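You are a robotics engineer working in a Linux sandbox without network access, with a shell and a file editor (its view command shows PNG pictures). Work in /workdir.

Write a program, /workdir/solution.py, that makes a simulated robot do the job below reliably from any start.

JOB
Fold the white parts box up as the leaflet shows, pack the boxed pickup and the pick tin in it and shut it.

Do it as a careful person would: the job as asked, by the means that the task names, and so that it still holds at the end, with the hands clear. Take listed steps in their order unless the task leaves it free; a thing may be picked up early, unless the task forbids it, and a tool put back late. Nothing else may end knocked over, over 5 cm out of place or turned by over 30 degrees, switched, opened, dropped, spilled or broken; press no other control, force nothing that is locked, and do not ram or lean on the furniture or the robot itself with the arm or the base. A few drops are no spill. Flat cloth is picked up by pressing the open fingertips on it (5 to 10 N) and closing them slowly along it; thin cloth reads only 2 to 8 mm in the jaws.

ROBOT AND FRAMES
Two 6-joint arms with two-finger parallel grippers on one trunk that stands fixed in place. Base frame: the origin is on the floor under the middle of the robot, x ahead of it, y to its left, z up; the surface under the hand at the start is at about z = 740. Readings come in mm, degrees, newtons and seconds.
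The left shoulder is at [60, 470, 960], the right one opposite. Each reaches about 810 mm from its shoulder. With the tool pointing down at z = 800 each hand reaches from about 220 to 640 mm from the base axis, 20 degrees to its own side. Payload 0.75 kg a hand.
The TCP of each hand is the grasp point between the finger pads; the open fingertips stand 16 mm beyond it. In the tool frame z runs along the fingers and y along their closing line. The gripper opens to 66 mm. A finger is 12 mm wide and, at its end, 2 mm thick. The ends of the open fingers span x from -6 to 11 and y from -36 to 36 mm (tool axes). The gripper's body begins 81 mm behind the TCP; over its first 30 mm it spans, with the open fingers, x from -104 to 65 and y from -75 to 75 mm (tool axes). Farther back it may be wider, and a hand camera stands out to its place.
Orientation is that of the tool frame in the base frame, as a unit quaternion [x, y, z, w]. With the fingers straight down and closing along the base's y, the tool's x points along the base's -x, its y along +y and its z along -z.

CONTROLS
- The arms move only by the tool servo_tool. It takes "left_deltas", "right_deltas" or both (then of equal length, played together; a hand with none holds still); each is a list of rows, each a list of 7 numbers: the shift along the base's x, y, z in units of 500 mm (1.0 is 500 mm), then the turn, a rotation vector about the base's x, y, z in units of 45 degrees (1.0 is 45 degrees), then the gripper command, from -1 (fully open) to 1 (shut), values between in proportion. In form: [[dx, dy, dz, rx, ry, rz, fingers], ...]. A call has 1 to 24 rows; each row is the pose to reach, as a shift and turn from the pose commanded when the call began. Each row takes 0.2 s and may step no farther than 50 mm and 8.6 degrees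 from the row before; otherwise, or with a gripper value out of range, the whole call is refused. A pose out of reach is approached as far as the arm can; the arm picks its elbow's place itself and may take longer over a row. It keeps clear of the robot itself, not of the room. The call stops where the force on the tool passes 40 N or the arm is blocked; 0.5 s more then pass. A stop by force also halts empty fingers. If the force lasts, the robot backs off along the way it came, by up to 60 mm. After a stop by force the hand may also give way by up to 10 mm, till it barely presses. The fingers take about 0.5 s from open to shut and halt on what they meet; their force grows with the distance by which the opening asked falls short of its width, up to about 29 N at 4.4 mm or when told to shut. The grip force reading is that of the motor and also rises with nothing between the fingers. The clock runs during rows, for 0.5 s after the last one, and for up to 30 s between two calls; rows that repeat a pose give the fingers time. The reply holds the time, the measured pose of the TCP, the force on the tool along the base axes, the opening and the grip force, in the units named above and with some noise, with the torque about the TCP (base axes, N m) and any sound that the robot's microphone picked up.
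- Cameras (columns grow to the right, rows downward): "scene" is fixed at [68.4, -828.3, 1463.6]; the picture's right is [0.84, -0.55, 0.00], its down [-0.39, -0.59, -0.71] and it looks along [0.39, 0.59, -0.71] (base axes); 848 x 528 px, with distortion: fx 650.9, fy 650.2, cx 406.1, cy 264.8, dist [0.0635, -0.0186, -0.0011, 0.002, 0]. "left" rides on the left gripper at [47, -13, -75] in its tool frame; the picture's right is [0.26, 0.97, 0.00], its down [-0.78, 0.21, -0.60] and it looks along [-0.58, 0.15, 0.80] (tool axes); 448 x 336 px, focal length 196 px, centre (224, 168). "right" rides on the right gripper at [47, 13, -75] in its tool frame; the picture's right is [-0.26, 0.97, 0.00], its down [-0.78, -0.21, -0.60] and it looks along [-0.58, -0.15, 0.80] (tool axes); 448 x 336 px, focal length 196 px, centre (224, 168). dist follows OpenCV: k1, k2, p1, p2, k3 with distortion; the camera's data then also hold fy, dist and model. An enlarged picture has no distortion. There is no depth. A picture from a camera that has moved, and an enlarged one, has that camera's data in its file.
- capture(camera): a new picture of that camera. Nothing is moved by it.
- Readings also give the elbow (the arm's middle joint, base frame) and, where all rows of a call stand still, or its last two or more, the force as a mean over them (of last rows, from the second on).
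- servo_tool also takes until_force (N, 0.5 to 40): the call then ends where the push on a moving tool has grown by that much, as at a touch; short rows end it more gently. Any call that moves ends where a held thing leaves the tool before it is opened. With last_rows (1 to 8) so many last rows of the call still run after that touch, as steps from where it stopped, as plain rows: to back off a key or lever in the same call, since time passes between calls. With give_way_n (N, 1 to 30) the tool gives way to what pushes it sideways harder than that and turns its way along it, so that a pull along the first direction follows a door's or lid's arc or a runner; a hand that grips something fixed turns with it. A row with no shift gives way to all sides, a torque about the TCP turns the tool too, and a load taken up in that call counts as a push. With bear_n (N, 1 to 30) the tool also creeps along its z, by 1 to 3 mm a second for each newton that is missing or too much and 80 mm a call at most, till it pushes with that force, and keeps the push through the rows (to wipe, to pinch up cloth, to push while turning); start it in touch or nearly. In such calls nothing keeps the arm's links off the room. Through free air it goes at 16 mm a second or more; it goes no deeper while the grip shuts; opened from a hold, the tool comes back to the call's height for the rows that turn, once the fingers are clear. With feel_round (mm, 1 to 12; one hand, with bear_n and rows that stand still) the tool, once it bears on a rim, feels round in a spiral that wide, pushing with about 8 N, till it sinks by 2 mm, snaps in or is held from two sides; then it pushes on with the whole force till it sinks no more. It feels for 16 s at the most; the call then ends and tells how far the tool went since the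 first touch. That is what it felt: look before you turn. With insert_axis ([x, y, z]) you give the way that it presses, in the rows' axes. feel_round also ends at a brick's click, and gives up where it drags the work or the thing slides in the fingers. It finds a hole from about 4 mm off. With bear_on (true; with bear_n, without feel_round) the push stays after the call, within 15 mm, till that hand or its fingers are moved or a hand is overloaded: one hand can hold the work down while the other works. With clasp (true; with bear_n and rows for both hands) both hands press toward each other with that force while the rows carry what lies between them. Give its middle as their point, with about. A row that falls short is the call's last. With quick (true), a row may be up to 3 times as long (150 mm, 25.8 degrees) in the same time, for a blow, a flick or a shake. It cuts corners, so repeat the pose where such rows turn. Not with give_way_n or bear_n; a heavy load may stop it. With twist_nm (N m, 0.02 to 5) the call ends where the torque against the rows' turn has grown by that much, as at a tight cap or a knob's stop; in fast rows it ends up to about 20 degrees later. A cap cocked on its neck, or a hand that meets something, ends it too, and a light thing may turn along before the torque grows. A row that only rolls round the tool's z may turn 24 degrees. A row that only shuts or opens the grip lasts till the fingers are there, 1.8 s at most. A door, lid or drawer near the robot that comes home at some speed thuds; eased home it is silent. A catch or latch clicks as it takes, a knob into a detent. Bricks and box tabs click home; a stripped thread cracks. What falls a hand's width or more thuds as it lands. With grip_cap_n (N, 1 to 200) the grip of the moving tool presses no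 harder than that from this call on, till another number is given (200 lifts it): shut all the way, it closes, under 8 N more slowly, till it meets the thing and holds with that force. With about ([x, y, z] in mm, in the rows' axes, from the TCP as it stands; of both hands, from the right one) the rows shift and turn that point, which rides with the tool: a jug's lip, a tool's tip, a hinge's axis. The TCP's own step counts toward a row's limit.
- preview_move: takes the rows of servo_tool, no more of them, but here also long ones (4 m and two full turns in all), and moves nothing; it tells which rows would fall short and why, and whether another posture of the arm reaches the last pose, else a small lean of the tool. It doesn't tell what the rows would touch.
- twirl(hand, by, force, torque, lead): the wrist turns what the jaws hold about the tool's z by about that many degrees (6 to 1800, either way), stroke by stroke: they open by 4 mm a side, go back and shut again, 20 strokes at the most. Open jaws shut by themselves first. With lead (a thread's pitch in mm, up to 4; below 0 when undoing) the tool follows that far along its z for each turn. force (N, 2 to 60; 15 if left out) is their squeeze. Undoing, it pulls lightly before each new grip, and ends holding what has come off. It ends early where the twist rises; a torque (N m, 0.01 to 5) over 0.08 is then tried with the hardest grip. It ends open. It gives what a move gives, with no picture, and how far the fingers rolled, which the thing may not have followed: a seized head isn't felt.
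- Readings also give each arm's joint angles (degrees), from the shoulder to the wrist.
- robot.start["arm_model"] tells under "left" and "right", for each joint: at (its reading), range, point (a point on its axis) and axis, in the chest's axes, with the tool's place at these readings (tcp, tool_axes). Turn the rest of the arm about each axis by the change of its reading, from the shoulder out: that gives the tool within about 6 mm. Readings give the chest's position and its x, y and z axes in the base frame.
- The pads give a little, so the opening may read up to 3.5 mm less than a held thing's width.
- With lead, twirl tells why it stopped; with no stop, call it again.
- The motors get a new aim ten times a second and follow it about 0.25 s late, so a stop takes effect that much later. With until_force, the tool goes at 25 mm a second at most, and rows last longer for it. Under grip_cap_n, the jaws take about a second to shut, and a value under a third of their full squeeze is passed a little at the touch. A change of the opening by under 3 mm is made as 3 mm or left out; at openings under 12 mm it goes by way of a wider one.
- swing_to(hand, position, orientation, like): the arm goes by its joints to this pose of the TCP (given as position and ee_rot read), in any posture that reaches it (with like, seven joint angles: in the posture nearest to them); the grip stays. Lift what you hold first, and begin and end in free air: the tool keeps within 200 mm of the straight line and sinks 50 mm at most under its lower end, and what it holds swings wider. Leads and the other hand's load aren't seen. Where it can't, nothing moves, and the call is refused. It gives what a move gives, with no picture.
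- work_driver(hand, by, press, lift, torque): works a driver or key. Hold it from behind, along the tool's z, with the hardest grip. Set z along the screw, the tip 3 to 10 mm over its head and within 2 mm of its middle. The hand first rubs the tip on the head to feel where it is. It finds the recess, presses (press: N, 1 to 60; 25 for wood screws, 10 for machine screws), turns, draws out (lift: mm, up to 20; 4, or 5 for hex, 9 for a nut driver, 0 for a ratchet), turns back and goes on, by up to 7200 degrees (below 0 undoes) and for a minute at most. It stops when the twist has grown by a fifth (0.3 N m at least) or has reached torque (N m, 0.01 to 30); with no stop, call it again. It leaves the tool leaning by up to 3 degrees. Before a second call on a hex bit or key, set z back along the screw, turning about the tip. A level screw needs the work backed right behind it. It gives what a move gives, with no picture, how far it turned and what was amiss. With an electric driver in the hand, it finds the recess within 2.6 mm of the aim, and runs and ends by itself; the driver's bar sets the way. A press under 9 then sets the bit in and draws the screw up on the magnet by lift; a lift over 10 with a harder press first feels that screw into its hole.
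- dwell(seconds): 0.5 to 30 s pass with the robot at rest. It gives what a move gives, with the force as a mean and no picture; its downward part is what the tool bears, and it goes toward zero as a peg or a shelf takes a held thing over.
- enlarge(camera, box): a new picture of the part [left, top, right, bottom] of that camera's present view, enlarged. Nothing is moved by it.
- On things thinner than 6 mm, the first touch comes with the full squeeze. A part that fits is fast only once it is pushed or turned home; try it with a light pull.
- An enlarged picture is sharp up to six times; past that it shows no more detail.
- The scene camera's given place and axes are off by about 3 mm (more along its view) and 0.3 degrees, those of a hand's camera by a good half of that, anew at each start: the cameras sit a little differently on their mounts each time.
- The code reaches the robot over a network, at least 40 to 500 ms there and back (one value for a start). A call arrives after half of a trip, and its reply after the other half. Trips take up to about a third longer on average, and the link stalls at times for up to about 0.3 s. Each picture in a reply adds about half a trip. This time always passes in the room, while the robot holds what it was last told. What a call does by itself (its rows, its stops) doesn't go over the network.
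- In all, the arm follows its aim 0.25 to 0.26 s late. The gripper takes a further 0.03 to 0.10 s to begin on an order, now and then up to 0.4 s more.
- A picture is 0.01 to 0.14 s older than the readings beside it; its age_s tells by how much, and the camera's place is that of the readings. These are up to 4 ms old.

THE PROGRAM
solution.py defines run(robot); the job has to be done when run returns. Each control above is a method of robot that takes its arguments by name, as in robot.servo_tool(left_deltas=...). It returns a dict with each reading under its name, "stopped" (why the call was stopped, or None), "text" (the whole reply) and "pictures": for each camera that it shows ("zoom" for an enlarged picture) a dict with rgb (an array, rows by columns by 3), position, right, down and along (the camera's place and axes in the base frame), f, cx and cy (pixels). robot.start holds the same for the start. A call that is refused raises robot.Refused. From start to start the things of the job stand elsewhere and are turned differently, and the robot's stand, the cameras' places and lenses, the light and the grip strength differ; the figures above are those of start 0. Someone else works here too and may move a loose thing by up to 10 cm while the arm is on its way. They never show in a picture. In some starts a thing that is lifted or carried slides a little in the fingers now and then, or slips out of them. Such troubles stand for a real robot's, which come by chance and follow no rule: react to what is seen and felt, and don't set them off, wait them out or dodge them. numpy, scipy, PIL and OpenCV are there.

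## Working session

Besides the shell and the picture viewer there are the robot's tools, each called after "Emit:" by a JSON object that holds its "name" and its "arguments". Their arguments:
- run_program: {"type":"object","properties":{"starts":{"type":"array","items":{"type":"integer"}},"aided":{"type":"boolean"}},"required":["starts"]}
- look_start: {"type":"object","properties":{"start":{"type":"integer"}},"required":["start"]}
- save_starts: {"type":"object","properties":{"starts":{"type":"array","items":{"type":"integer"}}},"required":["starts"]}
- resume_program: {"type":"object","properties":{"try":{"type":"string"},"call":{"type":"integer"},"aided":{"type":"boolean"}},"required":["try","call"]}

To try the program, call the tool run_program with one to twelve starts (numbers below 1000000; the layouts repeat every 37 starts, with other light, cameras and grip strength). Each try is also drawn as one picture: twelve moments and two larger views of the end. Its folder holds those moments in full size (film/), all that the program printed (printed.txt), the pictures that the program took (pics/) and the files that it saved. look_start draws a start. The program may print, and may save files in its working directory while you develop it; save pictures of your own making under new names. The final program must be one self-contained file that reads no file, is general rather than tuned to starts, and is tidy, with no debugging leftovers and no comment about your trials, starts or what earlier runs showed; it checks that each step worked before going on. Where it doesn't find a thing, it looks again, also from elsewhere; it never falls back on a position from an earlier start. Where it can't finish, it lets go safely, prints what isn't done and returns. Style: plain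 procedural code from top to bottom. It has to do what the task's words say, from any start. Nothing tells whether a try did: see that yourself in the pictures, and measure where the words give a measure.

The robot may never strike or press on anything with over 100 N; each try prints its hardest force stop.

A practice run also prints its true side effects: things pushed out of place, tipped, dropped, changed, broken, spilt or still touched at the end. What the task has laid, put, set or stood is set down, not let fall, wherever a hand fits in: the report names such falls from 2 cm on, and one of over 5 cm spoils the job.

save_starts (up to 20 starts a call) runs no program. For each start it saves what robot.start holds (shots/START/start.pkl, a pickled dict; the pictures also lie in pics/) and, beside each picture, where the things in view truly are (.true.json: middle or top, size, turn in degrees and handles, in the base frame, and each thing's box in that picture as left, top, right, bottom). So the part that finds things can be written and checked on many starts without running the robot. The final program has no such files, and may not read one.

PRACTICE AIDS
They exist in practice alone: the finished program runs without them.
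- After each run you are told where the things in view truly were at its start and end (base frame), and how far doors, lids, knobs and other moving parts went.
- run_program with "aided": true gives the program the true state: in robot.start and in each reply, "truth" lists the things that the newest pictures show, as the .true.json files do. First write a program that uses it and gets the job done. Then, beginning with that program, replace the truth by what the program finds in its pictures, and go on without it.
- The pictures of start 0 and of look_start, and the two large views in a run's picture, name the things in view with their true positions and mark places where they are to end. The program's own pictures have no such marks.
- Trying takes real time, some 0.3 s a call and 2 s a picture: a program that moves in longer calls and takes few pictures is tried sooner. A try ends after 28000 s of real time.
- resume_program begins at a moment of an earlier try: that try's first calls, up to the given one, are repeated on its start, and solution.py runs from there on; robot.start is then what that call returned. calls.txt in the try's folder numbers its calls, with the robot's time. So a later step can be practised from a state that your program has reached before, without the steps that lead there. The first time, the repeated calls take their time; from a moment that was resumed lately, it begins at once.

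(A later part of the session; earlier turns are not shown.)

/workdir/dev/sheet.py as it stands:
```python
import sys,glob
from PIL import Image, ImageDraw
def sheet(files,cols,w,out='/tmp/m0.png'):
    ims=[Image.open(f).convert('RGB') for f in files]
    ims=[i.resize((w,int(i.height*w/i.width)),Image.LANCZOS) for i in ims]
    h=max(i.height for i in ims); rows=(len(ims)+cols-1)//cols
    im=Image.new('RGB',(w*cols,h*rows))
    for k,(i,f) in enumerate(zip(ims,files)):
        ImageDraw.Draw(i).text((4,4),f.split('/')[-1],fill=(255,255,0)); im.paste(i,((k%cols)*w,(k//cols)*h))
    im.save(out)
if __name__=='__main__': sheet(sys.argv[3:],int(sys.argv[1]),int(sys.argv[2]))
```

```bash
cd /workdir; cat src/c_move.py src/d_plan.py
```

```text
# ---------------------------------------------------------------- moving the soft arms
# Each joint is a spring with dry friction. A plan is a list of true joint angles, joint torques
# to bear on the work and openings; the command leads the plan by what spring and friction take.

STIFFNESS = np.radians([64, 240, 227, 20, 37, 10])     # N m a degree
DOWN = turn(0, 180, 0)
FULL = 66.
NO_PUSH = np.zeros(3)
ARMS = {}


def joints(hand):
    """True joint angles by the last readings."""
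    return inverse(hand, *read_pose(NOW['reply'], hand)) + MEAN[ERRORS[hand][:6]]


def opening(hand):
    return NOW['reply'][hand + '_gripper_width']


def tip_of(gap=0, finger=0):
    """Tool coordinates of the inner edge of one fingertip (+1 or -1), or of the middle (0)."""
    return np.array([2.5, finger * gap / 2, 16])


def tool_in_box(hand, tip):
    """Where a point of the tool is, and the tool's axes, in the box frame."""
    (p, R), (origin, axes) = forward(hand, joints(hand))[:2], box_pose()
    return (p + R @ tip - origin) @ axes, axes.T @ R


def sag_and_friction(hand, q, torque):
    """Degrees that the joints hang back under the arm's weight, and that their friction takes."""
    points = forward(hand, q)[3]
    elbow, wrist = (points[2:4] - SHOULDER[hand]) @ [cos(q[0]), sin(q[0]), 0]
    weight = np.array([0, .016 * wrist, .012 * (wrist - elbow), 0, 0, 0])
    load = np.abs(weight - torque) * [0, 1, 1, 0, 0, 0]
    return weight * .12, np.array([.09, .12, .1, .1, .2, .2]) + .1 * load


def adopt(hand):
    """Go on from where the arm is."""
    ARMS[hand].update(q=joints(hand), torque=np.zeros(6), way=np.zeros(6))


def settle(hand):
    """At the start and after a stop, the robot's own command is what keeps the arm where it is."""
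    q = inverse(hand, *read_pose(NOW['reply'], hand))
    ARMS[hand]['command'] = forward(hand, q - sag_and_friction(hand, q, 0)[0] - ARMS[hand]['sag'])[:2]
    adopt(hand)


def solve(hand, point, R, tip):
    """Joint angles that put a point of the tool at a point of the box frame; None if there are none."""
    origin, axes = box_pose()
    q = inverse(hand, origin + axes @ (point - R @ tip), axes @ R)
    return q if q is not None and (q > JOINT_LOW).all() and (q < JOINT_HIGH).all() else None


def step_at(hand, point, R, tip, gap, push=NO_PUSH, twist=NO_PUSH):
    """One step of a plan; push (N) and twist (N m) are what the tool puts on the work there."""
    q = solve(hand, np.asarray(point, float), R, tip)
    if q is None:
        raise Failed(f'the {hand} hand cannot reach its work')
    p, tool, joint_axes, points = forward(hand, q)
    axes = box_pose()[1]
    torque = np.cross(joint_axes, p + tool @ tip - points) @ (axes @ push) / 1000 + joint_axes @ (axes @ twist)
    return q, torque, gap


def line(hand, point, R, tip, gap, push=NO_PUSH, pace=10., after=None, least=1):
    """Plan a straight move of a point of the tool, at pace mm a row."""
    q, torque, _ = after[-1] if after else (ARMS[hand]['q'], ARMS[hand]['torque'], None)
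    (p, R0), (origin, axes) = forward(hand, q)[:2], box_pose()
    start, R0 = (p + R0 @ tip - origin) @ axes, axes.T @ R0
    spin = turn_of(R @ R0.T)
    last = step_at(hand, point, R, tip, gap, np.asarray(push, float))
    count = int(np.ceil(max(1, least, np.linalg.norm(point - start) / pace, np.linalg.norm(spin) / 6,
                            np.abs((last[1] - torque) / STIFFNESS).max() / 1.5)))
    plan = list(after or [])
    for part in np.arange(1, count + 1) / count:
        q = step_at(hand, start + part * (point - start), turn(part * spin) @ R0, tip, gap)[0]
        plan.append((q, torque + part * (last[1] - torque), gap))
    return plan


def through(hand, poses, pace=7.):
    """Plan a move through poses (point, R, tip, gap, push), with the opening changing evenly on the way."""
    plan, before = [], ARMS[hand]['gap']
    for point, R, tip, gap, push in poses:
        done = len(plan)
        plan = line(hand, point, R, tip, gap, push, pace=pace, after=plan, least=abs(gap - before) / pace)
        gaps = np.linspace(before, gap, len(plan) - done + 1)[1:]
        plan[done:], before = [(q, torque, gap) for (q, torque, _), gap in zip(plan[done:], gaps)], gap
    return plan


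def arc(hand, goal, gap, after=None):
    """Plan a move by the joints through free air."""
    q = after[-1][0] if after else ARMS[hand]['q']
    count = int(np.ceil(max(1, np.abs((goal - q) / [4, 4, 5, 7, 7, 7]).max())))
    return list(after or []) + [(q + part * (goal - q), np.zeros(6), gap) for part in np.arange(1, count + 1) / count]


def rows_of(hand, plan):
    """Commanded poses for a plan, in small enough steps; the quicker fingers get theirs a row later."""
    arm, rows = ARMS[hand], []
    p0, R0 = arm['command']
    for q, torque, gap in plan:
        arm['way'] = np.clip(arm['way'] + (q - arm['q'] + (torque - arm['torque']) / STIFFNESS) / .15, -1, 1)
        sag, friction = sag_and_friction(hand, q, torque)
        lead = torque / STIFFNESS + friction * arm['way'] - sag - arm['sag']
        p, R = forward(hand, q - MEAN[ERRORS[hand][:6]] + lead)[:2]
        spin = turn_of(R @ R0.T)
        count = int(max(np.linalg.norm(p - p0) / 49, np.linalg.norm(spin) / 8.5)) + 1
        rows += [(p0 + part * (p - p0), turn(part * spin) @ R0, arm['gap']) for part in np.arange(1, count + 1) / count]
        p0, R0 = p, R
        arm.update(q=q, torque=torque, gap=gap)
    return rows + [(p0, R0, arm['gap'])]


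def play(plans, **limits):
    """Play the hands' plans together; False if the robot stopped them."""
    rows = {hand: rows_of(hand, plan) for hand, plan in plans.items()}
    count = max(map(len, rows.values()))
    for first in range(0, count, 24):
        deltas = {}
        for hand, own in rows.items():
            p0, R0 = ARMS[hand]['command']
            part = (own + own[-1:] * count)[first:min(first + 24, count)]
            deltas[hand + '_deltas'] = [[*map(float, (p - p0) / 500), *map(float, turn_of(R @ R0.T) / 45),
                                         float(1 - 2 * gap / FULL)] for p, R, gap in part]
            ARMS[hand]['command'] = part[-1][:2]
        NOW['reply'] = NOW['robot'].servo_tool(**deltas, **limits)
        note(NOW['reply'])  # DEV
        if NOW['reply']['stopped'] or 'out of reach' in NOW['reply']['text']:
            for hand in rows:
                settle(hand)
            return False
    return True


def learn_sag(hand):
    """In free air, put the miss of the last move down to the arm's sag."""
    arm = ARMS[hand]
    miss = joints(hand) - arm['q']
    if np.abs(miss + arm['sag']).max() > 5:
        arm['sag'] = np.zeros(6)
        settle(hand)
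    else:
        arm.update(sag=arm['sag'] + miss, q=arm['q'] + miss)


def start_up(robot):
    NOW.update(robot=robot, reply=robot.start, mount={})
    for hand in HANDS:
        (p, R), (eye, axes) = read_pose(robot.start, hand), camera_axes(robot.start['pictures'][hand])
        NOW['mount'][hand] = ((eye - p) @ R, R.T @ axes)
        ARMS[hand] = dict(sag=np.zeros(6), gap=opening(hand))
        settle(hand)
    NOW['overview'] = prepare(robot.start['pictures']['scene'], 'scene')


# ---------------------------------------------------------------- choosing poses

PARKED = {'left': np.array([300., 400, 950]), 'right': np.array([300., -450, 950])}
ROBOT_PLATE = (178., 850.)      # the robot's own base plate reaches to this x and this z
HAND_SHAPE = np.array(          # balls round the gripper, tool frame: x, y, z, radius
    [(0, y, z, 24) for y in (-54, -27, 0, 27, 54) for z in (-100, -125)]
    + [(0, 0, z, 38) for z in (-140, -170, -200)]
    + [(-85, 0, -110, 32), (-85, 0, -135, 32), (-50, 0, -130, 22), (50, 0, -80, 26)], float)


def hand_balls(hand, q, gap):
    """Middles (base frame) and radii of balls round the hand and forearm, then round the fingers."""
    p, R, _, points = forward(hand, q)
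    fingers = [(0, side * (gap / 2 + .2 * back), 16 - back, 4 + .3 * back) for side in (1, -1) for back in (10, 35, 60)]
    shape = np.vstack([HAND_SHAPE, fingers])
    forearm = np.linspace(points[3], points[2], 7)[1:]
    return np.vstack([forearm, p + shape[:, :3] @ R.T]), np.r_[np.full(6, 34.), shape[:, 3]]


def card_distance(points, frames):
    """Distance of points of the box frame from the nearest panel."""
    nearest = np.full(len(points), np.inf)
    for name, (R, shift) in frames.items():
        own, poly = (points - shift) @ R, np.array(PANELS[name][3])
        beside = np.maximum(np.maximum(poly.min(0) - own[:, :2], own[:, :2] - poly.max(0)), 0)
        nearest = np.minimum(nearest, np.sqrt((beside ** 2).sum(1) + own[:, 2] ** 2))
    return nearest


def ease(hand, q, gap, frames=None):
    """How far a pose keeps from the joints' limits and from all around it, roughly in mm."""
    if q is None:
        return -99.
    limits = min(2 * (67 - q[1]), q[2] - 28, q[4] - 10, 2 * (122 - q[4]), 110 - abs(q[3]), 172 - abs(q[5]))
    balls, radii = hand_balls(hand, q, gap)
    other = HANDS[hand == 'left']
    others, other_radii = hand_balls(other, ARMS[other]['q'], ARMS[other]['gap'])
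    apart = (np.linalg.norm(balls[:, None] - others, axis=2) - radii[:, None] - other_radii).min() - 10
    as_read = hand_balls(hand, q - MEAN[ERRORS[hand][:6]], gap)[0]
    plate = np.linalg.norm(np.maximum(np.minimum(balls, as_read)[:, [0, 2]] - ROBOT_PLATE, 0), axis=1)
    origin, axes = box_pose()
    body = (balls[:-6] - origin) @ axes
    card = np.minimum(card_distance(body, frames or panel_frames(MEAN[3:17])), body[:, 2]) - radii[:-6]
    return min(limits, apart, (plate - radii).min(), card.min() + 5, (leaflet_distance(balls) - radii).min())


def leaflet_distance(points):
    return 600 + .25 * (points[:, 2] - BENCH) - points[:, 0]


def choose(hand, options, poses_of, frames=None):
    """Of (cost, option) pairs, the option whose poses (point, R, tip, gap) are easiest for the arm."""
    scored = [(min(25, *(ease(hand, solve(hand, *pose[:3]), pose[3], frames) for pose in poses_of(option))), cost, i)
              for i, (cost, option) in enumerate(options)]
    margin, _, best = max(scored, key=lambda score: score[0] - score[1])
    log(f'  choose {hand} margin {margin:.0f} cost {_:.1f} #{best}')  # DEV
    if margin < 0:
        raise Failed(f'the {hand} hand has no room for its work')
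    return options[best][1]


def postures(hand, point, leans=(0, 12, 24, 36), yaws=range(-180, 180, 30)):
    """Tool axes, with a cost, that point down or lean back toward the hand's own shoulder."""
    origin, axes = box_pose()
    home = unit(((SHOULDER[hand] - origin) @ axes - point) * [1, 1, 0])
    return [(lean / 6 + abs(off) / 30 + abs(yaw) / 180, turn(lean * turn(0, 0, off) @ np.cross(UP, home)) @ turn(0, 0, yaw) @ DOWN)
            for lean in leans for off in ((0, -35, 35) if lean else (0,)) for yaw in yaws]


def rise(hand, height):
    """Plan a move straight up, if the fingertips are lower than a height."""
    point, R = tool_in_box(hand, tip_of())
    adopt(hand) if ARMS[hand]['torque'].any() else None
    top = point + UP * (height - point[2])
    return line(hand, top, R, tip_of(), ARMS[hand]['gap'], pace=25) if point[2] < height - 10 else []


def fly(hand, point, R, tip, gap, height=95.):
    """Go to a pose in free air, over anything lower than a height."""
    top = point + UP * max(0, height - point[2])
    plan = arc(hand, step_at(hand, top, R, tip, gap)[0], gap, rise(hand, height))
    if not play({hand: line(hand, point, R, tip, gap, pace=20, after=plan)}):
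        raise Failed(f'the {hand} hand met something on its way')
    learn_sag(hand)


def park(*hands, height=110.):
    play({hand: arc(hand, inverse(hand, PARKED[hand], DOWN), FULL, rise(hand, height)) for hand in hands})


def lowest_tip(R):
    """The corner of the closed fingertips that meets a level face first."""
    return tip_of() - np.clip(R[2] * [40, 14, 0], [-6, -2, 0], [6, 2, 0])


def touch_down(hand, point, R, tip, gap, force):
    """Set a point of the tool on the work from above and press on it."""
    fly(hand, point + 16 * UP, R, tip, gap)
    play({hand: line(hand, point + 6 * UP, R, tip, gap, pace=4)})
    learn_sag(hand)
    plan = line(hand, point, R, tip, gap, pace=3)
    return play({hand: line(hand, point, R, tip, gap, push=-force * UP, after=plan)})


def hold_down(hand, spots, force, shift=NO_PUSH, spin=0., gap=0.):
    """Press the fingertips on the easiest of some spots, given best first; they may have to slide on."""
    options = [(4 * rank + abs(lean - 24) / 6 + abs(yaw) / 180,
                (np.r_[spot, 2 * HALF_CARD], turn(0, 0, yaw) @ turn(0, way * lean, 0) @ DOWN))
               for rank, spot in enumerate(spots) for yaw in range(-180, 180, 20)
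               for lean in (12, 24, 36, 45) for way in (1, -1)
               if way * sin(yaw + MEAN[2]) * SHOULDER[hand][1] > 250]
    point, R = choose(hand, options, lambda option: [(p, option[1], tip_of(), gap)
                                                     for p in (option[0], turn(0, 0, spin) @ option[0] + shift)])
    if not touch_down(hand, point, R, lowest_tip(R), gap, force):
        raise Failed(f'the {hand} hand cannot hold the box down')
    return point, R


def lift_off(*hands):
    """Take the pressure off first, so that nothing is dragged, then rise."""
    plans = {}
    for hand in hands:
        point, R = tool_in_box(hand, tip_of())
        plans[hand] = line(hand, point + 2 * UP, R, tip_of(), ARMS[hand]['gap'])
        plans[hand] = line(hand, point + 12 * UP, R, tip_of(), ARMS[hand]['gap'], after=plans[hand])
    play(plans)


def look_from_above(moved=0., unsure=None):
    origin, axes = box_pose()
    return look(photo('scene', origin + axes @ [0, -70, 0], 200 + 2 * moved), moved, unsure)


def calibrate(hand):
    """Find the arm's joint and camera errors from views of the flat blank."""
    side = 1 if hand == 'left' else -1
    for height, v, lean, yaw in ((170, 90, 12, 0), (70, 70, 0, 60), (70, 70, 12, -60), (70, 50, 36, 0), (70, 90, 24, 30)):
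        point = np.array([-30., side * v, height])
        options = [(cost + abs(turn_of(R @ DOWN.T)[2] - side * yaw) / 10 + abs(np.degrees(np.arccos(-R[2, 2])) - lean) / 2, R)
                   for cost, R in postures(hand, point)]
        fly(hand, point, choose(hand, options, lambda R: [(point, R, tip_of(), FULL)]), tip_of(), FULL, 70)
        look(photo(hand))
```

```bash
cd /workdir; cat src/e_fold.py src/dev.py src/t_exp.py; cat dev/mk.sh dev/lg.sh dev/last.sh dev/dry.py
```

```text
# ---------------------------------------------------------------- folding with one hand
# One fingertip presses on the card inside a crease. The other takes the panel by its cut edge,
# and the hand rolls about the first. Card springs back to about 0.6 of a fold, so it takes a
# few bites, and the last one folds the panel far over.

PINCHES = {     # crease: a point on it, the way out from it, the panel's width
    'far side': ((86.5, -15), (1, 0), 51.7), 'near side': ((-86.5, -15), (-1, 0), 51.7),
    'far wing': ((82.5, -222), (1, 0), 44.), 'near wing': ((-82.5, -222), (-1, 0), 44.),
    'flap': ((0, -287), (0, -1), 44.7), 'top': ((0, 132.5), (0, 1), 56.8)}
ROLL = 42.


def bite(hand, crease, fold, overfold):
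    """Take a panel that stands at the angle fold and roll it up; one that stands high is pressed to overfold."""
    hinge, out, width = PINCHES[crease]
    out = np.r_[out, 0.]
    axis = np.cross(out, UP)
    reach, depth = width * cos(fold) + HALF_CARD * sin(fold), max(0, width * sin(fold) - 3)
    low = fold < 36
    inset = np.clip(FULL - 5 - reach, 5, 8 if fold < 10 else 36)
    anchor = np.r_[hinge, 2 * HALF_CARD] - inset * out
    gap = min(FULL, inset + reach + 5)

    def sticking(roll):
        """The panel's angle while its edge stays on the finger where it was taken."""
        return roll + np.degrees(np.arcsin(min(.95, (depth + inset * sin(roll)) / width)))

    def span(roll, fold):
        """The opening at which the outer finger holds the panel at an angle."""
        if fold - roll < 90:
            return width * cos(fold - roll) + HALF_CARD * sin(fold - roll) + inset * cos(roll) - 3 * sin(roll)
        return (HALF_CARD + inset * sin(fold) + 3.3 * cos(fold)) / sin(fold - roll)

    def pose(option, roll, gap):
        finger, lean = option
        R = turn(roll * axis) @ turn(lean * out) @ np.array([np.cross(finger * out, UP), -finger * out, -UP]).T
        return anchor, R, tip_of(gap, finger) + [6 * finger * np.sign(lean), 0, 0], gap

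    def steps(option, stages, force, squeeze=0):
        return [step_at(hand, *pose(option, roll, gap)[:3], max(0, gap - squeeze), -force * UP) for roll, gap in stages]

    rolling = [(roll, span(roll, sticking(roll))) for roll in np.linspace(3, ROLL, 9)]
    options = [(abs(lean) / 3, (finger, lean)) for finger in (1, -1) for lean in range(-30, 31, 10)]
    option = choose(hand, options, lambda option: [pose(option, 0, gap), pose(option, *rolling[-1])])
    tilt = -2.8 if fold < 4 else 0
    touch_down(hand, *pose(option, tilt, gap), 17)
    rep('press', hand, pose(option, 0, gap)[2])  # DEV
    if low:
        play({hand: steps(option, [(tilt, inset + reach)], 17, FULL)}, grip_cap_n=8.5)
        log(f'  gripped {opening(hand)} expected {inset + reach:.1f}')  # DEV
        play({hand: steps(option, rolling, 17, FULL)})
    else:
        last = span(ROLL, overfold)
        play({hand: steps(option, [(0, inset + reach)] + rolling, 17, 2)}, grip_cap_n=10)
        rep(f'rolled {rolling[-1][1]:.1f} {sticking(ROLL):.0f}', hand, pose(option, 0, opening(hand))[2])  # DEV
        play({hand: steps(option, [(ROLL, gap) for gap in np.linspace(rolling[-1][1], last, 9)[1:]], 17, 2)}, grip_cap_n=18)
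    rep(f'done inset {inset:.0f}', hand, pose(option, 0, opening(hand))[2])  # DEV
    gap = min(FULL, opening(hand) + 2)
    anchor, R = tool_in_box(hand, pose(option, 0, gap)[2])
    plan = [step_at(hand, anchor, R, pose(option, 0, gap)[2], gap, -5 * UP)
            for gap in np.linspace(gap, FULL, 2 + int((FULL - gap) / 7))[1:]]
    tip = pose(option, 0, FULL)[2]
    plan = line(hand, anchor + 3 * UP, R, tip, FULL, after=plan + plan[-1:])
    play({hand: line(hand, anchor - 45 * R[:, 2] + 45 * UP, R, tip, FULL, pace=20, after=plan)})


def fold_up(hand, crease, goal, overfold):
    """Bite after bite, till the panel rests at the goal's angle or higher."""
    for _ in range(7):
        fold = angle(crease) + (angle('inner') if crease == 'top' else 0)
        if fold >= goal:
            return
        low, high = (385, 420) if crease.startswith('near') else (350, 400)
        if not low <= MEAN[0] <= high:
            slide(np.array([(low + high) / 2, -100, MEAN[2]]), {'right': [(0, -30)]})
            sync()
        bite(hand, crease, fold, overfold)
        sync(hand)
    log(f'the {crease} does not stay up')


def slide(goal, spots):
    """Press fingertips on spots of the blank and slide it to a place (x, y, turn); turning takes both hands."""
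    start = MEAN[PLACE].copy()
    shift, spin = np.r_[goal[:2] - start[:2], 0] @ turn(0, 0, start[2]), goal[2] - start[2]
    holds = {hand: hold_down(hand, own, 9, shift, spin) for hand, own in spots.items()}
    count = int(max(2, (np.linalg.norm(shift) + 4 * abs(spin)) / 8))
    plans = {}
    for hand, (point, R) in holds.items():
        path = [turn(0, 0, part * spin) @ point + part * shift for part in np.linspace(0, 1, count + 1)]
        plans[hand] = [step_at(hand, b, R, lowest_tip(R), 0, 4 * unit(b - a) - 9 * UP) for a, b in zip(path, path[1:])]
        plans[hand].append(step_at(hand, path[-1], R, lowest_tip(R), 0, -9 * UP))
    play(plans)
    lift_off(*holds)
    MEAN[PLACE] = goal


# ---------------------------------------------------------------- folding with both hands

def fold_ear(hand, side, end, overfold):
    """Low down, the outer finger sweeps an ear in; then the inner one pinches it on toward the side wall."""
    s, e = (1 if side == 'far' else -1), (1 if end == 'front' else -1)
    inward, onward = np.array([-s, 0, 0.]), np.array([0, e, 0.])
    fold = angle(f'{side} {end} ear')

    def pose(option, fold, outer, gap=None, force=0.):
        """One finger's corner on the ear's outer face; the inner one has the other outside the wall."""
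        finger, lean = option
        along, across = sin(fold) * inward + cos(fold) * onward, cos(fold) * inward - sin(fold) * onward
        point = np.array([s * 86.5, e * 79, 10 if outer else 14]) + 44 * along - HALF_CARD * across
        gap = gap or min(FULL, 44 * sin(fold) + np.interp(fold, [100, 130], [22, 4]))
        R = turn((4 if outer else -4) * np.cross(inward, UP)) @ turn(lean * np.cross(UP, onward)) @ np.array(
            [np.cross(finger * inward, UP), -finger * inward, -UP]).T
        tip = tip_of(gap, finger if outer else -finger) - [6 * np.sign(onward @ R[:, 0]), 0, 0]
        return point, R, tip, gap, force * across

    def poses(option):
        sweep = [pose(option, min(fold, 0) - 28, True, 42)]
        sweep += [pose(option, fold, True, 30, 3) for fold in range(0, 101, 20)]
        sweep += [pose(option, fold, True, 30) for fold in (80, 55, 30)]
        pinch = [pose(option, 20 if fold < 30 else fold - 25, False)]
        pinch += [pose(option, fold, False, force=3) for fold in np.linspace(55, overfold, 6)]
        pinch += [pose(option, fold, False) for fold in (120, 95, 70)]
        return ([sweep] if fold < 30 else []) + [pinch]

    options = [(abs(lean - 20) / 2, (finger, lean)) for finger in (1, -1) for lean in (12, 20, 28)]
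    for stroke in poses(choose(hand, options, lambda option: [p[:4] for stroke in poses(option) for p in stroke[::2]])):
        fly(hand, *stroke[0][:4], height=75)
        for part in (stroke[1:3], stroke[3:5], stroke[5:7]):
            play({hand: through(hand, part)}, grip_cap_n=15); rep('ear', hand, part[-1][2])
        play({hand: through(hand, stroke[7:])})
    play({hand: rise(hand, 85)})
import pickle, time
from PIL import Image
np.set_printoptions(precision=1,suppress=True,linewidth=220)
DEV=dict(truth={},n=0,fresh=set())
def log(*a):
    with open('log.txt','a') as f: print(*a,file=f)
TRUE={'left side':'far side','right side':'near side','left front ear':'far front ear','right front ear':'near front ear','left back ear':'far back ear','right back ear':'near back ear','front wall':'front','wall top':'top','inner wall':'inner','back wall':'back','lid':'lid','left lid wing':'far wing','right lid wing':'near wing','lid flap':'flap'}
SHORT=dict(zip(TRUE.values(),'Sf Sn Eff Efn Ebf Ebn F T I B L Wf Wn P'.split()))
def note(r):
    DEV['calls']=DEV.get('calls',0)+1
    if 'truth' in r: DEV['fresh']=set()
    for t in r.get('truth',[]):
        k=t['name'].replace('white parts box ',''); k=TRUE.get(k,k); DEV['truth'][k]=t; DEV['fresh'].add(k)
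    if r.get('stopped'): log('   STOP',r['stopped'][:200])
    if 'left_position' in r:
        for l in r['text'].split('\n'):
            if l.strip() and not l.startswith(('left_','right_','time','chest','left joints','right joints','stop','truth')): log('   >>',l[:250])
def truth():
    T=DEV['truth']
    if 'white parts box' not in T: return ''
    b=T['white parts box']
    return ' '.join(f"{v}={T[k]['now']:.0f}" for k,v in SHORT.items() if k in DEV['fresh'] and abs(T[k]['now'])>0.5)+(f" box={b['centre'][0]:.0f},{b['centre'][1]:.0f},{b['centre'][2]:.0f},{(b['yaw']%360)-180:.0f} t{b['tilt']}" if 'white parts box' in DEV['fresh'] else '')
def belief():
    sd=np.sqrt(np.diag(COVARIANCE))
    return ' '.join(f"{v}={angle(k):.0f}"+(f"~{sd[FOLD[k]]:.0f}" if sd[FOLD[k]]>1.5 else '') for k,v in SHORT.items() if abs(angle(k))>1)+f" box={MEAN[0]:.1f},{MEAN[1]:.1f},{MEAN[2]:.1f}"
def rep(tag,hand,tip=None):
    tip=tip_of() if tip is None else tip
    p,R=tool_in_box(hand,tip); o,ax=box_pose(); p0,R0=forward(hand,ARMS[hand]['q'])[:2]; r=NOW['reply']
    log(f"{tag} {hand[0]} #{DEV.get('calls')} tip={p} miss={p-(p0+R0@tip-o)@ax} rot={turn_of(R@R0.T@ax)} F={np.array(r[hand+'_wrist_force'])@ax} w={opening(hand)}/{r[hand+'_grip_force']} |",truth())
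def keep(name,im):
    DEV['n']+=1; Image.fromarray(im).save(f"s{DEV['n']:03d}_{name}.png")
def show_fit(c,x,shown,good):
    k=2 if c['rgb'].shape[1]<500 else 1; im=cv2.resize(np.ascontiguousarray(c['rgb']),None,fx=k,fy=k,interpolation=cv2.INTER_CUBIC)
    if len(shown):
        eye,R,fr=view_of(c,x); at=pixels(c,(edge_points(eye,fr)[0][shown]-eye)@R)
        for p,g in zip(at,good): cv2.circle(im,tuple(int(v) for v in np.round((p+.5)*k-.5)),1,(0,255,0) if g else (255,0,0),-1)
    keep(c['camera'],im); old=MEAN.copy(); MEAN[:]=x
    log(f"  look{DEV['n']} {c['camera'][0]} {good.sum()}/{len(shown)} {belief()} || {truth()}"); MEAN[:]=old
    pickle.dump((dict((k,v) for k,v in c.items() if k not in('grey','free')),old,COVARIANCE.copy(),NOW['mount'],dict(DEV['truth'])),open(f"p{DEV['n']:03d}.pkl",'wb'))
def snap(name,at=(0,0,0),half=150):
    o,ax=box_pose(); c=photo('scene',o+ax@np.array(at,float),half); keep(name,c['rgb']); return c
def from_truth():
    note(NOW['robot'].start); DEV['calls']=0; b=DEV['truth']['white parts box']; MEAN[:3]=b['centre'][0],b['centre'][1],b['yaw']%360-180
import os
def checkpoint(name):
    pickle.dump((MEAN.copy(),COVARIANCE.copy(),ARMS,{k:v for k,v in NOW.items() if k!='robot'},DEV),open(f'cp_{name}.pkl','wb')); log(f"CHECKPOINT {name} call {DEV['calls']}")
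def restore(robot,run,name):
    m,c,a,n,d=pickle.load(open(f'/workdir/runs/{run}/cp_{name}.pkl','rb')); MEAN[:]=m; COVARIANCE[:]=c; ARMS.update(a); NOW.update(n,robot=robot); DEV.update(d)
def felt(hand,tip):
    q=joints(hand); qc=inverse(hand,*ARMS[hand]['command'])+MEAN[ERRORS[hand][:6]]; sag,fr=sag_and_friction(hand,q,ARMS[hand]['torque'])
    lead=qc+sag+ARMS[hand]['sag']-q-fr*ARMS[hand]['way']; p,R,ax,pts=forward(hand,q); J=np.cross(ax,p+R@tip-pts)/1000
    w=1/(STIFFNESS*(fr+.08)); return np.linalg.lstsq(J*w[:,None],lead*STIFFNESS*w,rcond=None)[0]@box_pose()[1]
def true_place():
    T=DEV['truth']; L=dict(zip(('far side','near side','front','back'),((86.5,0),(-86.5,0),(0,81.6),(0,-81.6))))
    ks=[k for k in L if k in DEV['fresh']]
    if len(ks)<3: b=T['white parts box']; return np.array([b['centre'][0],b['centre'][1],b['yaw']%360-180.])
    A=np.array([L[k] for k in ks]); B=np.array([T[k]['pivot'][:2] for k in ks]); a=A-A.mean(0); b=B-B.mean(0)
    th=np.degrees(np.arctan2((a[:,0]*b[:,1]-a[:,1]*b[:,0]).sum(),(a*b).sum()))
    return np.r_[B.mean(0)-turn(0,0,th)[:2,:2]@A.mean(0),th]
def sync(hand=None):
    c=photo('scene',box_pose()[0]+[0,-70,0],230)
    if 'offset' not in DEV: DEV['offset']=MEAN[:3]-true_place(); log('offset',DEV['offset'])
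    expect(PLACE,true_place()+DEV['offset'],[2,2,1])
    for k in CREASES:
        if k in DEV['fresh']: expect(FOLD[k],DEV['truth'][k]['now'],1.)
    look(c,share=.4)
    if hand: look(photo(hand),share=.5)
def probe(hand,poses):
    p0,R0=ARMS[hand]['command']
    r=NOW['robot'].preview_move(**{hand+'_deltas':[[*map(float,(p-p0)/500),*map(float,turn_of(R@R0.T)/45),-1.] for p,R in poses]}); DEV['calls']+=1
    return r['text']
def run(robot):
    restore(robot,'024_start12','sides')
    hold_down('left',[(0,60),(0,110)],15,gap=FULL)
    for side in ('far','near'): fold_ear('right',side,'back',143); sync()
    lift_off('left'); park(*HANDS); hold_down('right',[(0,-60),(0,-110)],15,gap=FULL)
    for side in ('far','near'): fold_ear('left',side,'front',143); sync()
    lift_off('right'); park(*HANDS); sync(); checkpoint('ears')
cd /workdir
cat src/[a-s]_*.py src/dev.py ${1:-src/t_exp.py} > solution.py
python3 -c "import ast;ast.parse(open('solution.py').read())"
d=$(sh /workdir/dev/last.sh); echo $d; grep -v ' look.* [rl] ' $d/log.txt | sed 's/rot=\[[^]]*\]//; s/  */ /g' | cut -c1-${1:-210}
ls -d /workdir/runs/* | sort -V | tail -${1:-1}
exec(open('/workdir/dev/fake.py').read())
S.sync=lambda *a:None; S.checkpoint=lambda *a:None; S.rep=lambda *a:None; S.snap=lambda *a:None
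S.run(Fake())
```

Emit:
{"name": "resume_program", "arguments": {"try": "runs/024_start12", "call": 153, "aided": true}}

```text
start 12: the program ran to its end; ended at 485 s after 59 calls; force stops 0; side effects: none; picture: runs/025_start12/film.png
truly, at the start (base frame, mm): white parts box middle [425.0, -79.0, 741.0], turned -175.0 degrees; boxed pickup middle [501.0, 188.0, 750.0], turned -14.0 degrees; white parts box inside top [425.0, -81.0, 743.0], turned -175.0 degrees; pick tin middle [392.0, 169.0, 749.0], turned -171.0 degrees; white parts box right side middle [313.0, -88.0, 741.0], turned to -0.0 degrees (shut 90.0, open 0.0); white parts box right back ear middle [321.0, -194.0, 741.0], turned to 0.0 degrees (shut 90.0, open 0.0); white parts box back wall middle [433.0, -186.0, 741.0], turned to -0.0 degrees (shut 90.0, open 0.0); white parts box right front ear middle [304.0, 20.0, 741.0], turned to -0.0 degrees (shut 90.0, open 0.0); white parts box front wall middle [416.0, 28.0, 741.0], turned to -0.0 degrees (shut 90.0, open 0.0); white parts box right lid wing middle [340.0, -299.0, 741.0], turned to 0.0 degrees (shut 90.0, open 0.0); white parts box inner wall middle [412.0, 85.0, 741.0], turned to -0.0 degrees (shut 90.0, open 0.0); white parts box wall top middle [414.0, 57.0, 741.0], turned to -0.0 degrees (shut 90.0, open 0.0); white parts box lid middle [441.0, -287.0, 741.0], turned to 0.0 degrees (shut 90.0, open 0.0); white parts box left side middle [536.0, -70.0, 741.0], turned to 0.0 degrees (shut 90.0, open 0.0); white parts box left back ear middle [545.0, -176.0, 741.0], turned to 0.0 degrees (shut 90.0, open 0.0); green power lead middle [390.0, 421.0, 743.0]
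truly, at the end (base frame, mm): white parts box middle [380.0, -89.0, 741.0], turned 179.0 degrees; boxed pickup middle [501.0, 188.0, 750.0], turned -14.0 degrees; white parts box inside top [380.0, -91.0, 743.0], turned 179.0 degrees; pick tin middle [392.0, 169.0, 749.0], turned -171.0 degrees; white parts box lid flap middle [373.0, -396.0, 742.0], turned to 0.0 degrees (shut 90.0, open 0.0); bush nut middle [341.0, -555.0, 753.0], turned -90.0 degrees; green power lead middle [390.0, 421.0, 743.0]; bush nut middle [341.0, -597.0, 753.0], turned -90.0 degrees; white parts box right lid wing middle [273.0, -299.0, 742.0], turned to 0.2 degrees (shut 90.0, open 0.0); white parts box lid middle [375.0, -298.0, 742.0], turned to -0.0 degrees (shut 90.0, open 0.0); green power plug middle [483.0, 388.0, 745.0], turned -90.0 degrees; bush nut middle [341.0, -639.0, 753.0], turned -90.0 degrees; green power plug middle [483.0, 452.0, 745.0], turned -90.0 degrees; red jack plug middle [473.0, 527.0, 747.0], turned -90.0 degrees; peg board middle [324.0, -660.0, 749.0], turned -90.0 degrees; white parts box left lid wing middle [476.0, -304.0, 742.0], turned to 0.2 degrees (shut 90.0, open 0.0)
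truly, parts that move: white parts box right side turns from 90 (shut) to 0 (open) degrees: -0 at the start, -0 to 83.9 on the way, 76.6 at the end; white parts box right back ear turns from 90 (shut) to 0 (open) degrees: 0 at the start, -6.6 to 150.5 on the way, 77.1 at the end; white parts box back wall turns from 90 (shut) to 0 (open) degrees: -0 at the start, -0 to 0.1 on the way, 0 at the end; white parts box right front ear turns from 90 (shut) to 0 (open) degrees: -0 at the start, -6.6 to 161.6 on the way, 84.3 at the end; white parts box front wall turns from 90 (shut) to 0 (open) degrees: -0 at the start, -0 to 0.1 on the way, 0.1 at the end; white parts box right lid wing turns from 90 (shut) to 0 (open) degrees: 0 at the start, 0 to 0.3 on the way, 0.2 at the end; white parts box inner wall turns from 90 (shut) to 0 (open) degrees: -0 at the start, -0.1 to -0 on the way, -0.1 at the end; white parts box wall top turns from 90 (shut) to 0 (open) degrees: -0 at the start, -0 to -0 on the way, -0 at the end
```

View /workdir/start0/pics/000_scene.png

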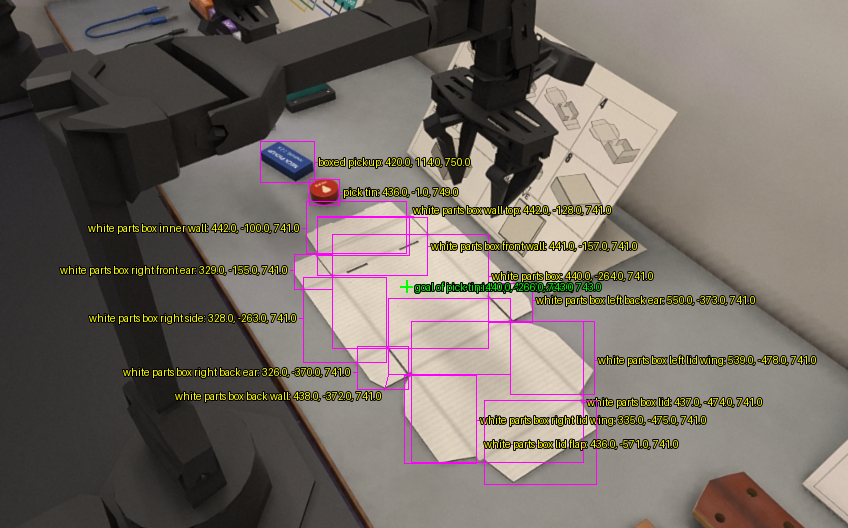

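```bash
cd /workdir; sh dev/lg.sh 230; d=$(sh dev/last.sh); ls $d/s*.png; python3 dev/sheet.py 3 600 $d/s0*.png
```

```text
/workdir/runs/025_start12
 choose left margin 25 cost 0.4 #33
 choose right margin 25 cost 0.0 #1
ear r #158 tip=[ 69.5 -114.3 12.6] miss=[-3.4 6.5 2.6] F=[ 4.6 0.7 -0.9] w=29.2/0.0 | Sf=79 Sn=82 Eff=-1 Efn=-7 Ebf=27 Ebn=-7 box=374,-86,741,2 t0
ear r #159 tip=[ 46.1 -91.6 12.7] miss=[-3.1 10.7 2.7] F=[ 4.1 0.5 -2.5] w=29.2/0.1 | Sf=81 Sn=82 Eff=-1 Efn=-7 Ebf=74 Ebn=-7 box=374,-86,741,1 t0
ear r #160 tip=[ 44.1 -61.9 14.1] miss=[ 1.1 11. 4.1] F=[-3.1 -3.7 1.8] w=29.2/0.1 | Sf=79 Sn=82 Eff=-1 Efn=-7 Ebf=114 Ebn=-7 box=374,-86,741,1 t0
ear r #163 tip=[ 40.4 -82.2 17.3] miss=[-4.5 11.4 3.3] F=[-1.4 -0.6 0. ] w=63.9/0.1 | Sf=75 Sn=82 Efn=-7 Ebf=88 Ebn=-7 box=374,-86,741,1 t0
ear r #164 tip=[ 45.9 -57.8 19. ] miss=[1.7 9.1 5. ] F=[-2.3 -1.1 1.6] w=59.2/0.1 | Sf=75 Sn=82 Efn=-7 Ebf=118 Ebn=-7 box=374,-86,741,1 t0
ear r #165 tip=[ 67.5 -42.3 19.1] miss=[8.7 2.5 5.1] F=[-2.6 -2.8 1.4] w=28.6/1.1 | Sf=77 Sn=82 Efn=-7 Ebf=154 Ebn=-7 box=374,-86,741,1 t0
 look42 s 293/382 Sf=78 Sn=81 Efn=-7 Ebf=80 Ebn=-7 box=376.3,-88.9,1.5 || Sf=80 Sn=82 Efn=-7 Ebf=80 Ebn=-7 box=374,-86,741,1 t0
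 choose right margin 11 cost 4.0 #5
ear r #170 tip=[ -67.3 -119.3 9.1] miss=[ 5.5 1.6 -0.9] F=[-4.3 -0.9 1.6] w=29.2/0.1 | Sf=80 Sn=82 Efn=-7 Ebf=80 Ebn=31 box=374,-85,741,1 t0
ear r #171 tip=[-45.7 -98.5 9.6] miss=[ 3.5 3.8 -0.4] F=[-1.7 -0.7 2.1] w=29.2/0.0 | Sf=80 Sn=82 Efn=-7 Ebf=80 Ebn=67 box=374,-85,741,1 t0
ear r #172 tip=[-43.7 -67.9 9.8] miss=[-0.8 4.9 -0.2] F=[-2. -2.1 1.9] w=29.2/0.0 | Sf=80 Sn=79 Efn=-7 Ebf=80 Ebn=104 box=374,-85,741,1 t0
ear r #175 tip=[-43.4 -89.8 16.2] miss=[1.5 3.8 2.2] F=[-2.6 -2.2 1.4] w=63.9/0.1 | Sf=80 Sn=76 Efn=-7 Ebf=80 Ebn=78 box=373,-85,741,1 t0
ear r #176 tip=[-48.1 -62.1 14.9] miss=[-4. 4.9 0.9] F=[-2.2 -2. 1. ] w=58.8/0.2 | Sf=80 Sn=73 Efn=-7 Ebf=80 Ebn=110 box=373,-85,741,1 t0
ear r #177 tip=[-65.2 -40.4 13.7] miss=[-6.4 4.3 -0.3] F=[-0.7 -1.9 1.5] w=28.2/0.0 | Sf=80 Sn=84 Efn=-7 Ebf=80 Ebn=150 box=373,-85,741,1 t0
 look43 s 289/403 Sf=78 Sn=82 Efn=-7 Ebf=80 Ebn=77 box=376.0,-88.4,1.4 || Sf=80 Sn=82 Efn=-7 Ebf=80 Ebn=77 box=373,-85,741,1 t0
 choose right margin 25 cost 0.2 #21
 choose left margin 22 cost 4.0 #5
ear l #187 tip=[ 65.2 113.6 11.4] miss=[-7.7 -7.2 1.4] F=[ 5.8 -4.1 -2.5] w=30.3/0.3 | Sf=80 Sn=82 Eff=36 Efn=-7 Ebf=80 Ebn=77 box=373,-85,741,1 t0
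ear l #188 tip=[41.1 91.3 14.5] miss=[ -8.1 -11. 4.5] F=[ 1. 1.8 -1.8] w=29.9/0.3 | Sf=80 Sn=82 Eff=76 Efn=-7 Ebf=80 Ebn=77 box=373,-85,741,1 t0
ear l #189 tip=[41.2 63.6 14.9] miss=[-1.7 -9.2 4.9] F=[-3.8 5.6 2. ] w=29.9/0.1 | Sf=75 Sn=82 Eff=108 Efn=-7 Ebf=80 Ebn=77 box=373,-85,741,1 t0
ear l #192 tip=[37.1 79.6 19.4] miss=[ -7.8 -14. 5.4] F=[-3.3 5. 1.8] w=63.9/0.0 | Sf=71 Sn=82 Eff=88 Efn=-7 Ebf=80 Ebn=77 box=373,-85,741,1 t0
ear l #193 tip=[52.5 66.1 17.4] miss=[ 8.3 -0.9 3.4] F=[-5.1 9.3 1.9] w=58.5/0.0 | Sf=62 Sn=82 Eff=100 Efn=-7 Ebf=80 Ebn=77 box=375,-86,741,1 t0
ear l #194 tip=[88.3 58.7 18.5] miss=[29.5 13.9 4.5] F=[-4.4 11.2 1.9] w=29.9/0.5 | Sf=63 Sn=82 Eff=130 Efn=-7 Ebf=80 Ebn=77 box=379,-89,741,-1 t0
 look44 s 321/389 Sf=79 Sn=82 Eff=68 Efn=-7 Ebf=80 Ebn=77 box=382.2,-92.8,-1.4 || Sf=81 Sn=82 Eff=68 Efn=-7 Ebf=80 Ebn=77 box=379,-89,741,-1 t0
 choose left margin 25 cost 4.0 #0
ear l #199 tip=[-64.3 119.2 12.6] miss=[ 8.5 -1.7 2.6] F=[-4.1 3.5 1.4] w=30.9/0.1 | Sf=81 Sn=82 Eff=68 Efn=30 Ebf=80 Ebn=77 box=379,-89,741,-1 t0
ear l #200 tip=[-44.1 96.4 12.8] miss=[ 5. -5.9 2.8] F=[-3.2 5. 1.5] w=30.6/0.1 | Sf=80 Sn=84 Eff=68 Efn=69 Ebf=80 Ebn=77 box=380,-89,741,-1 t0
ear l #201 tip=[-46.1 64.2 12.9] miss=[-3.2 -8.6 2.9] F=[-4.1 6.3 0.9] w=30.6/0.1 | Sf=80 Sn=82 Eff=68 Efn=120 Ebf=80 Ebn=77 box=380,-89,741,-1 t0
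ear l #204 tip=[-43. 87. 16.6] miss=[ 1.9 -6.5 2.6] F=[-3.2 3.7 0.8] w=63.6/0.1 | Sf=80 Sn=79 Eff=68 Efn=82 Ebf=80 Ebn=77 box=380,-89,741,-1 t0
ear l #205 tip=[-53.4 57. 14.9] miss=[ -9.2 -10. 0.9] F=[-3. 5.1 0.9] w=59.5/0.1 | Sf=80 Sn=78 Eff=68 Efn=124 Ebf=80 Ebn=77 box=380,-89,741,-1 t0
ear l #206 tip=[-73.6 37.1 13.3] miss=[-14.8 -7.7 -0.7] F=[-1.5 5.6 0.4] w=31.6/0.2 | Sf=80 Sn=76 Eff=68 Efn=162 Ebf=80 Ebn=77 box=380,-89,741,-1 t0
 look45 s 292/353 Sf=80 Sn=76 Eff=68 Efn=84 Ebf=80 Ebn=77 box=382.5,-92.6,-1.3 || Sf=80 Sn=77 Eff=68 Efn=84 Ebf=80 Ebn=77 box=380,-89,741,-1 t0
 look46 s 429/479 Sf=80 Sn=76 Eff=68 Efn=84 Ebf=80 Ebn=77 box=382.6,-92.6,-1.3 || box=380,-89,741,-1 t0
CHECKPOINT ears call 212
/workdir/runs/025_start12/s042_scene.png
/workdir/runs/025_start12/s043_scene.png
/workdir/runs/025_start12/s044_scene.png
/workdir/runs/025_start12/s045_scene.png
/workdir/runs/025_start12/s046_scene.png
```

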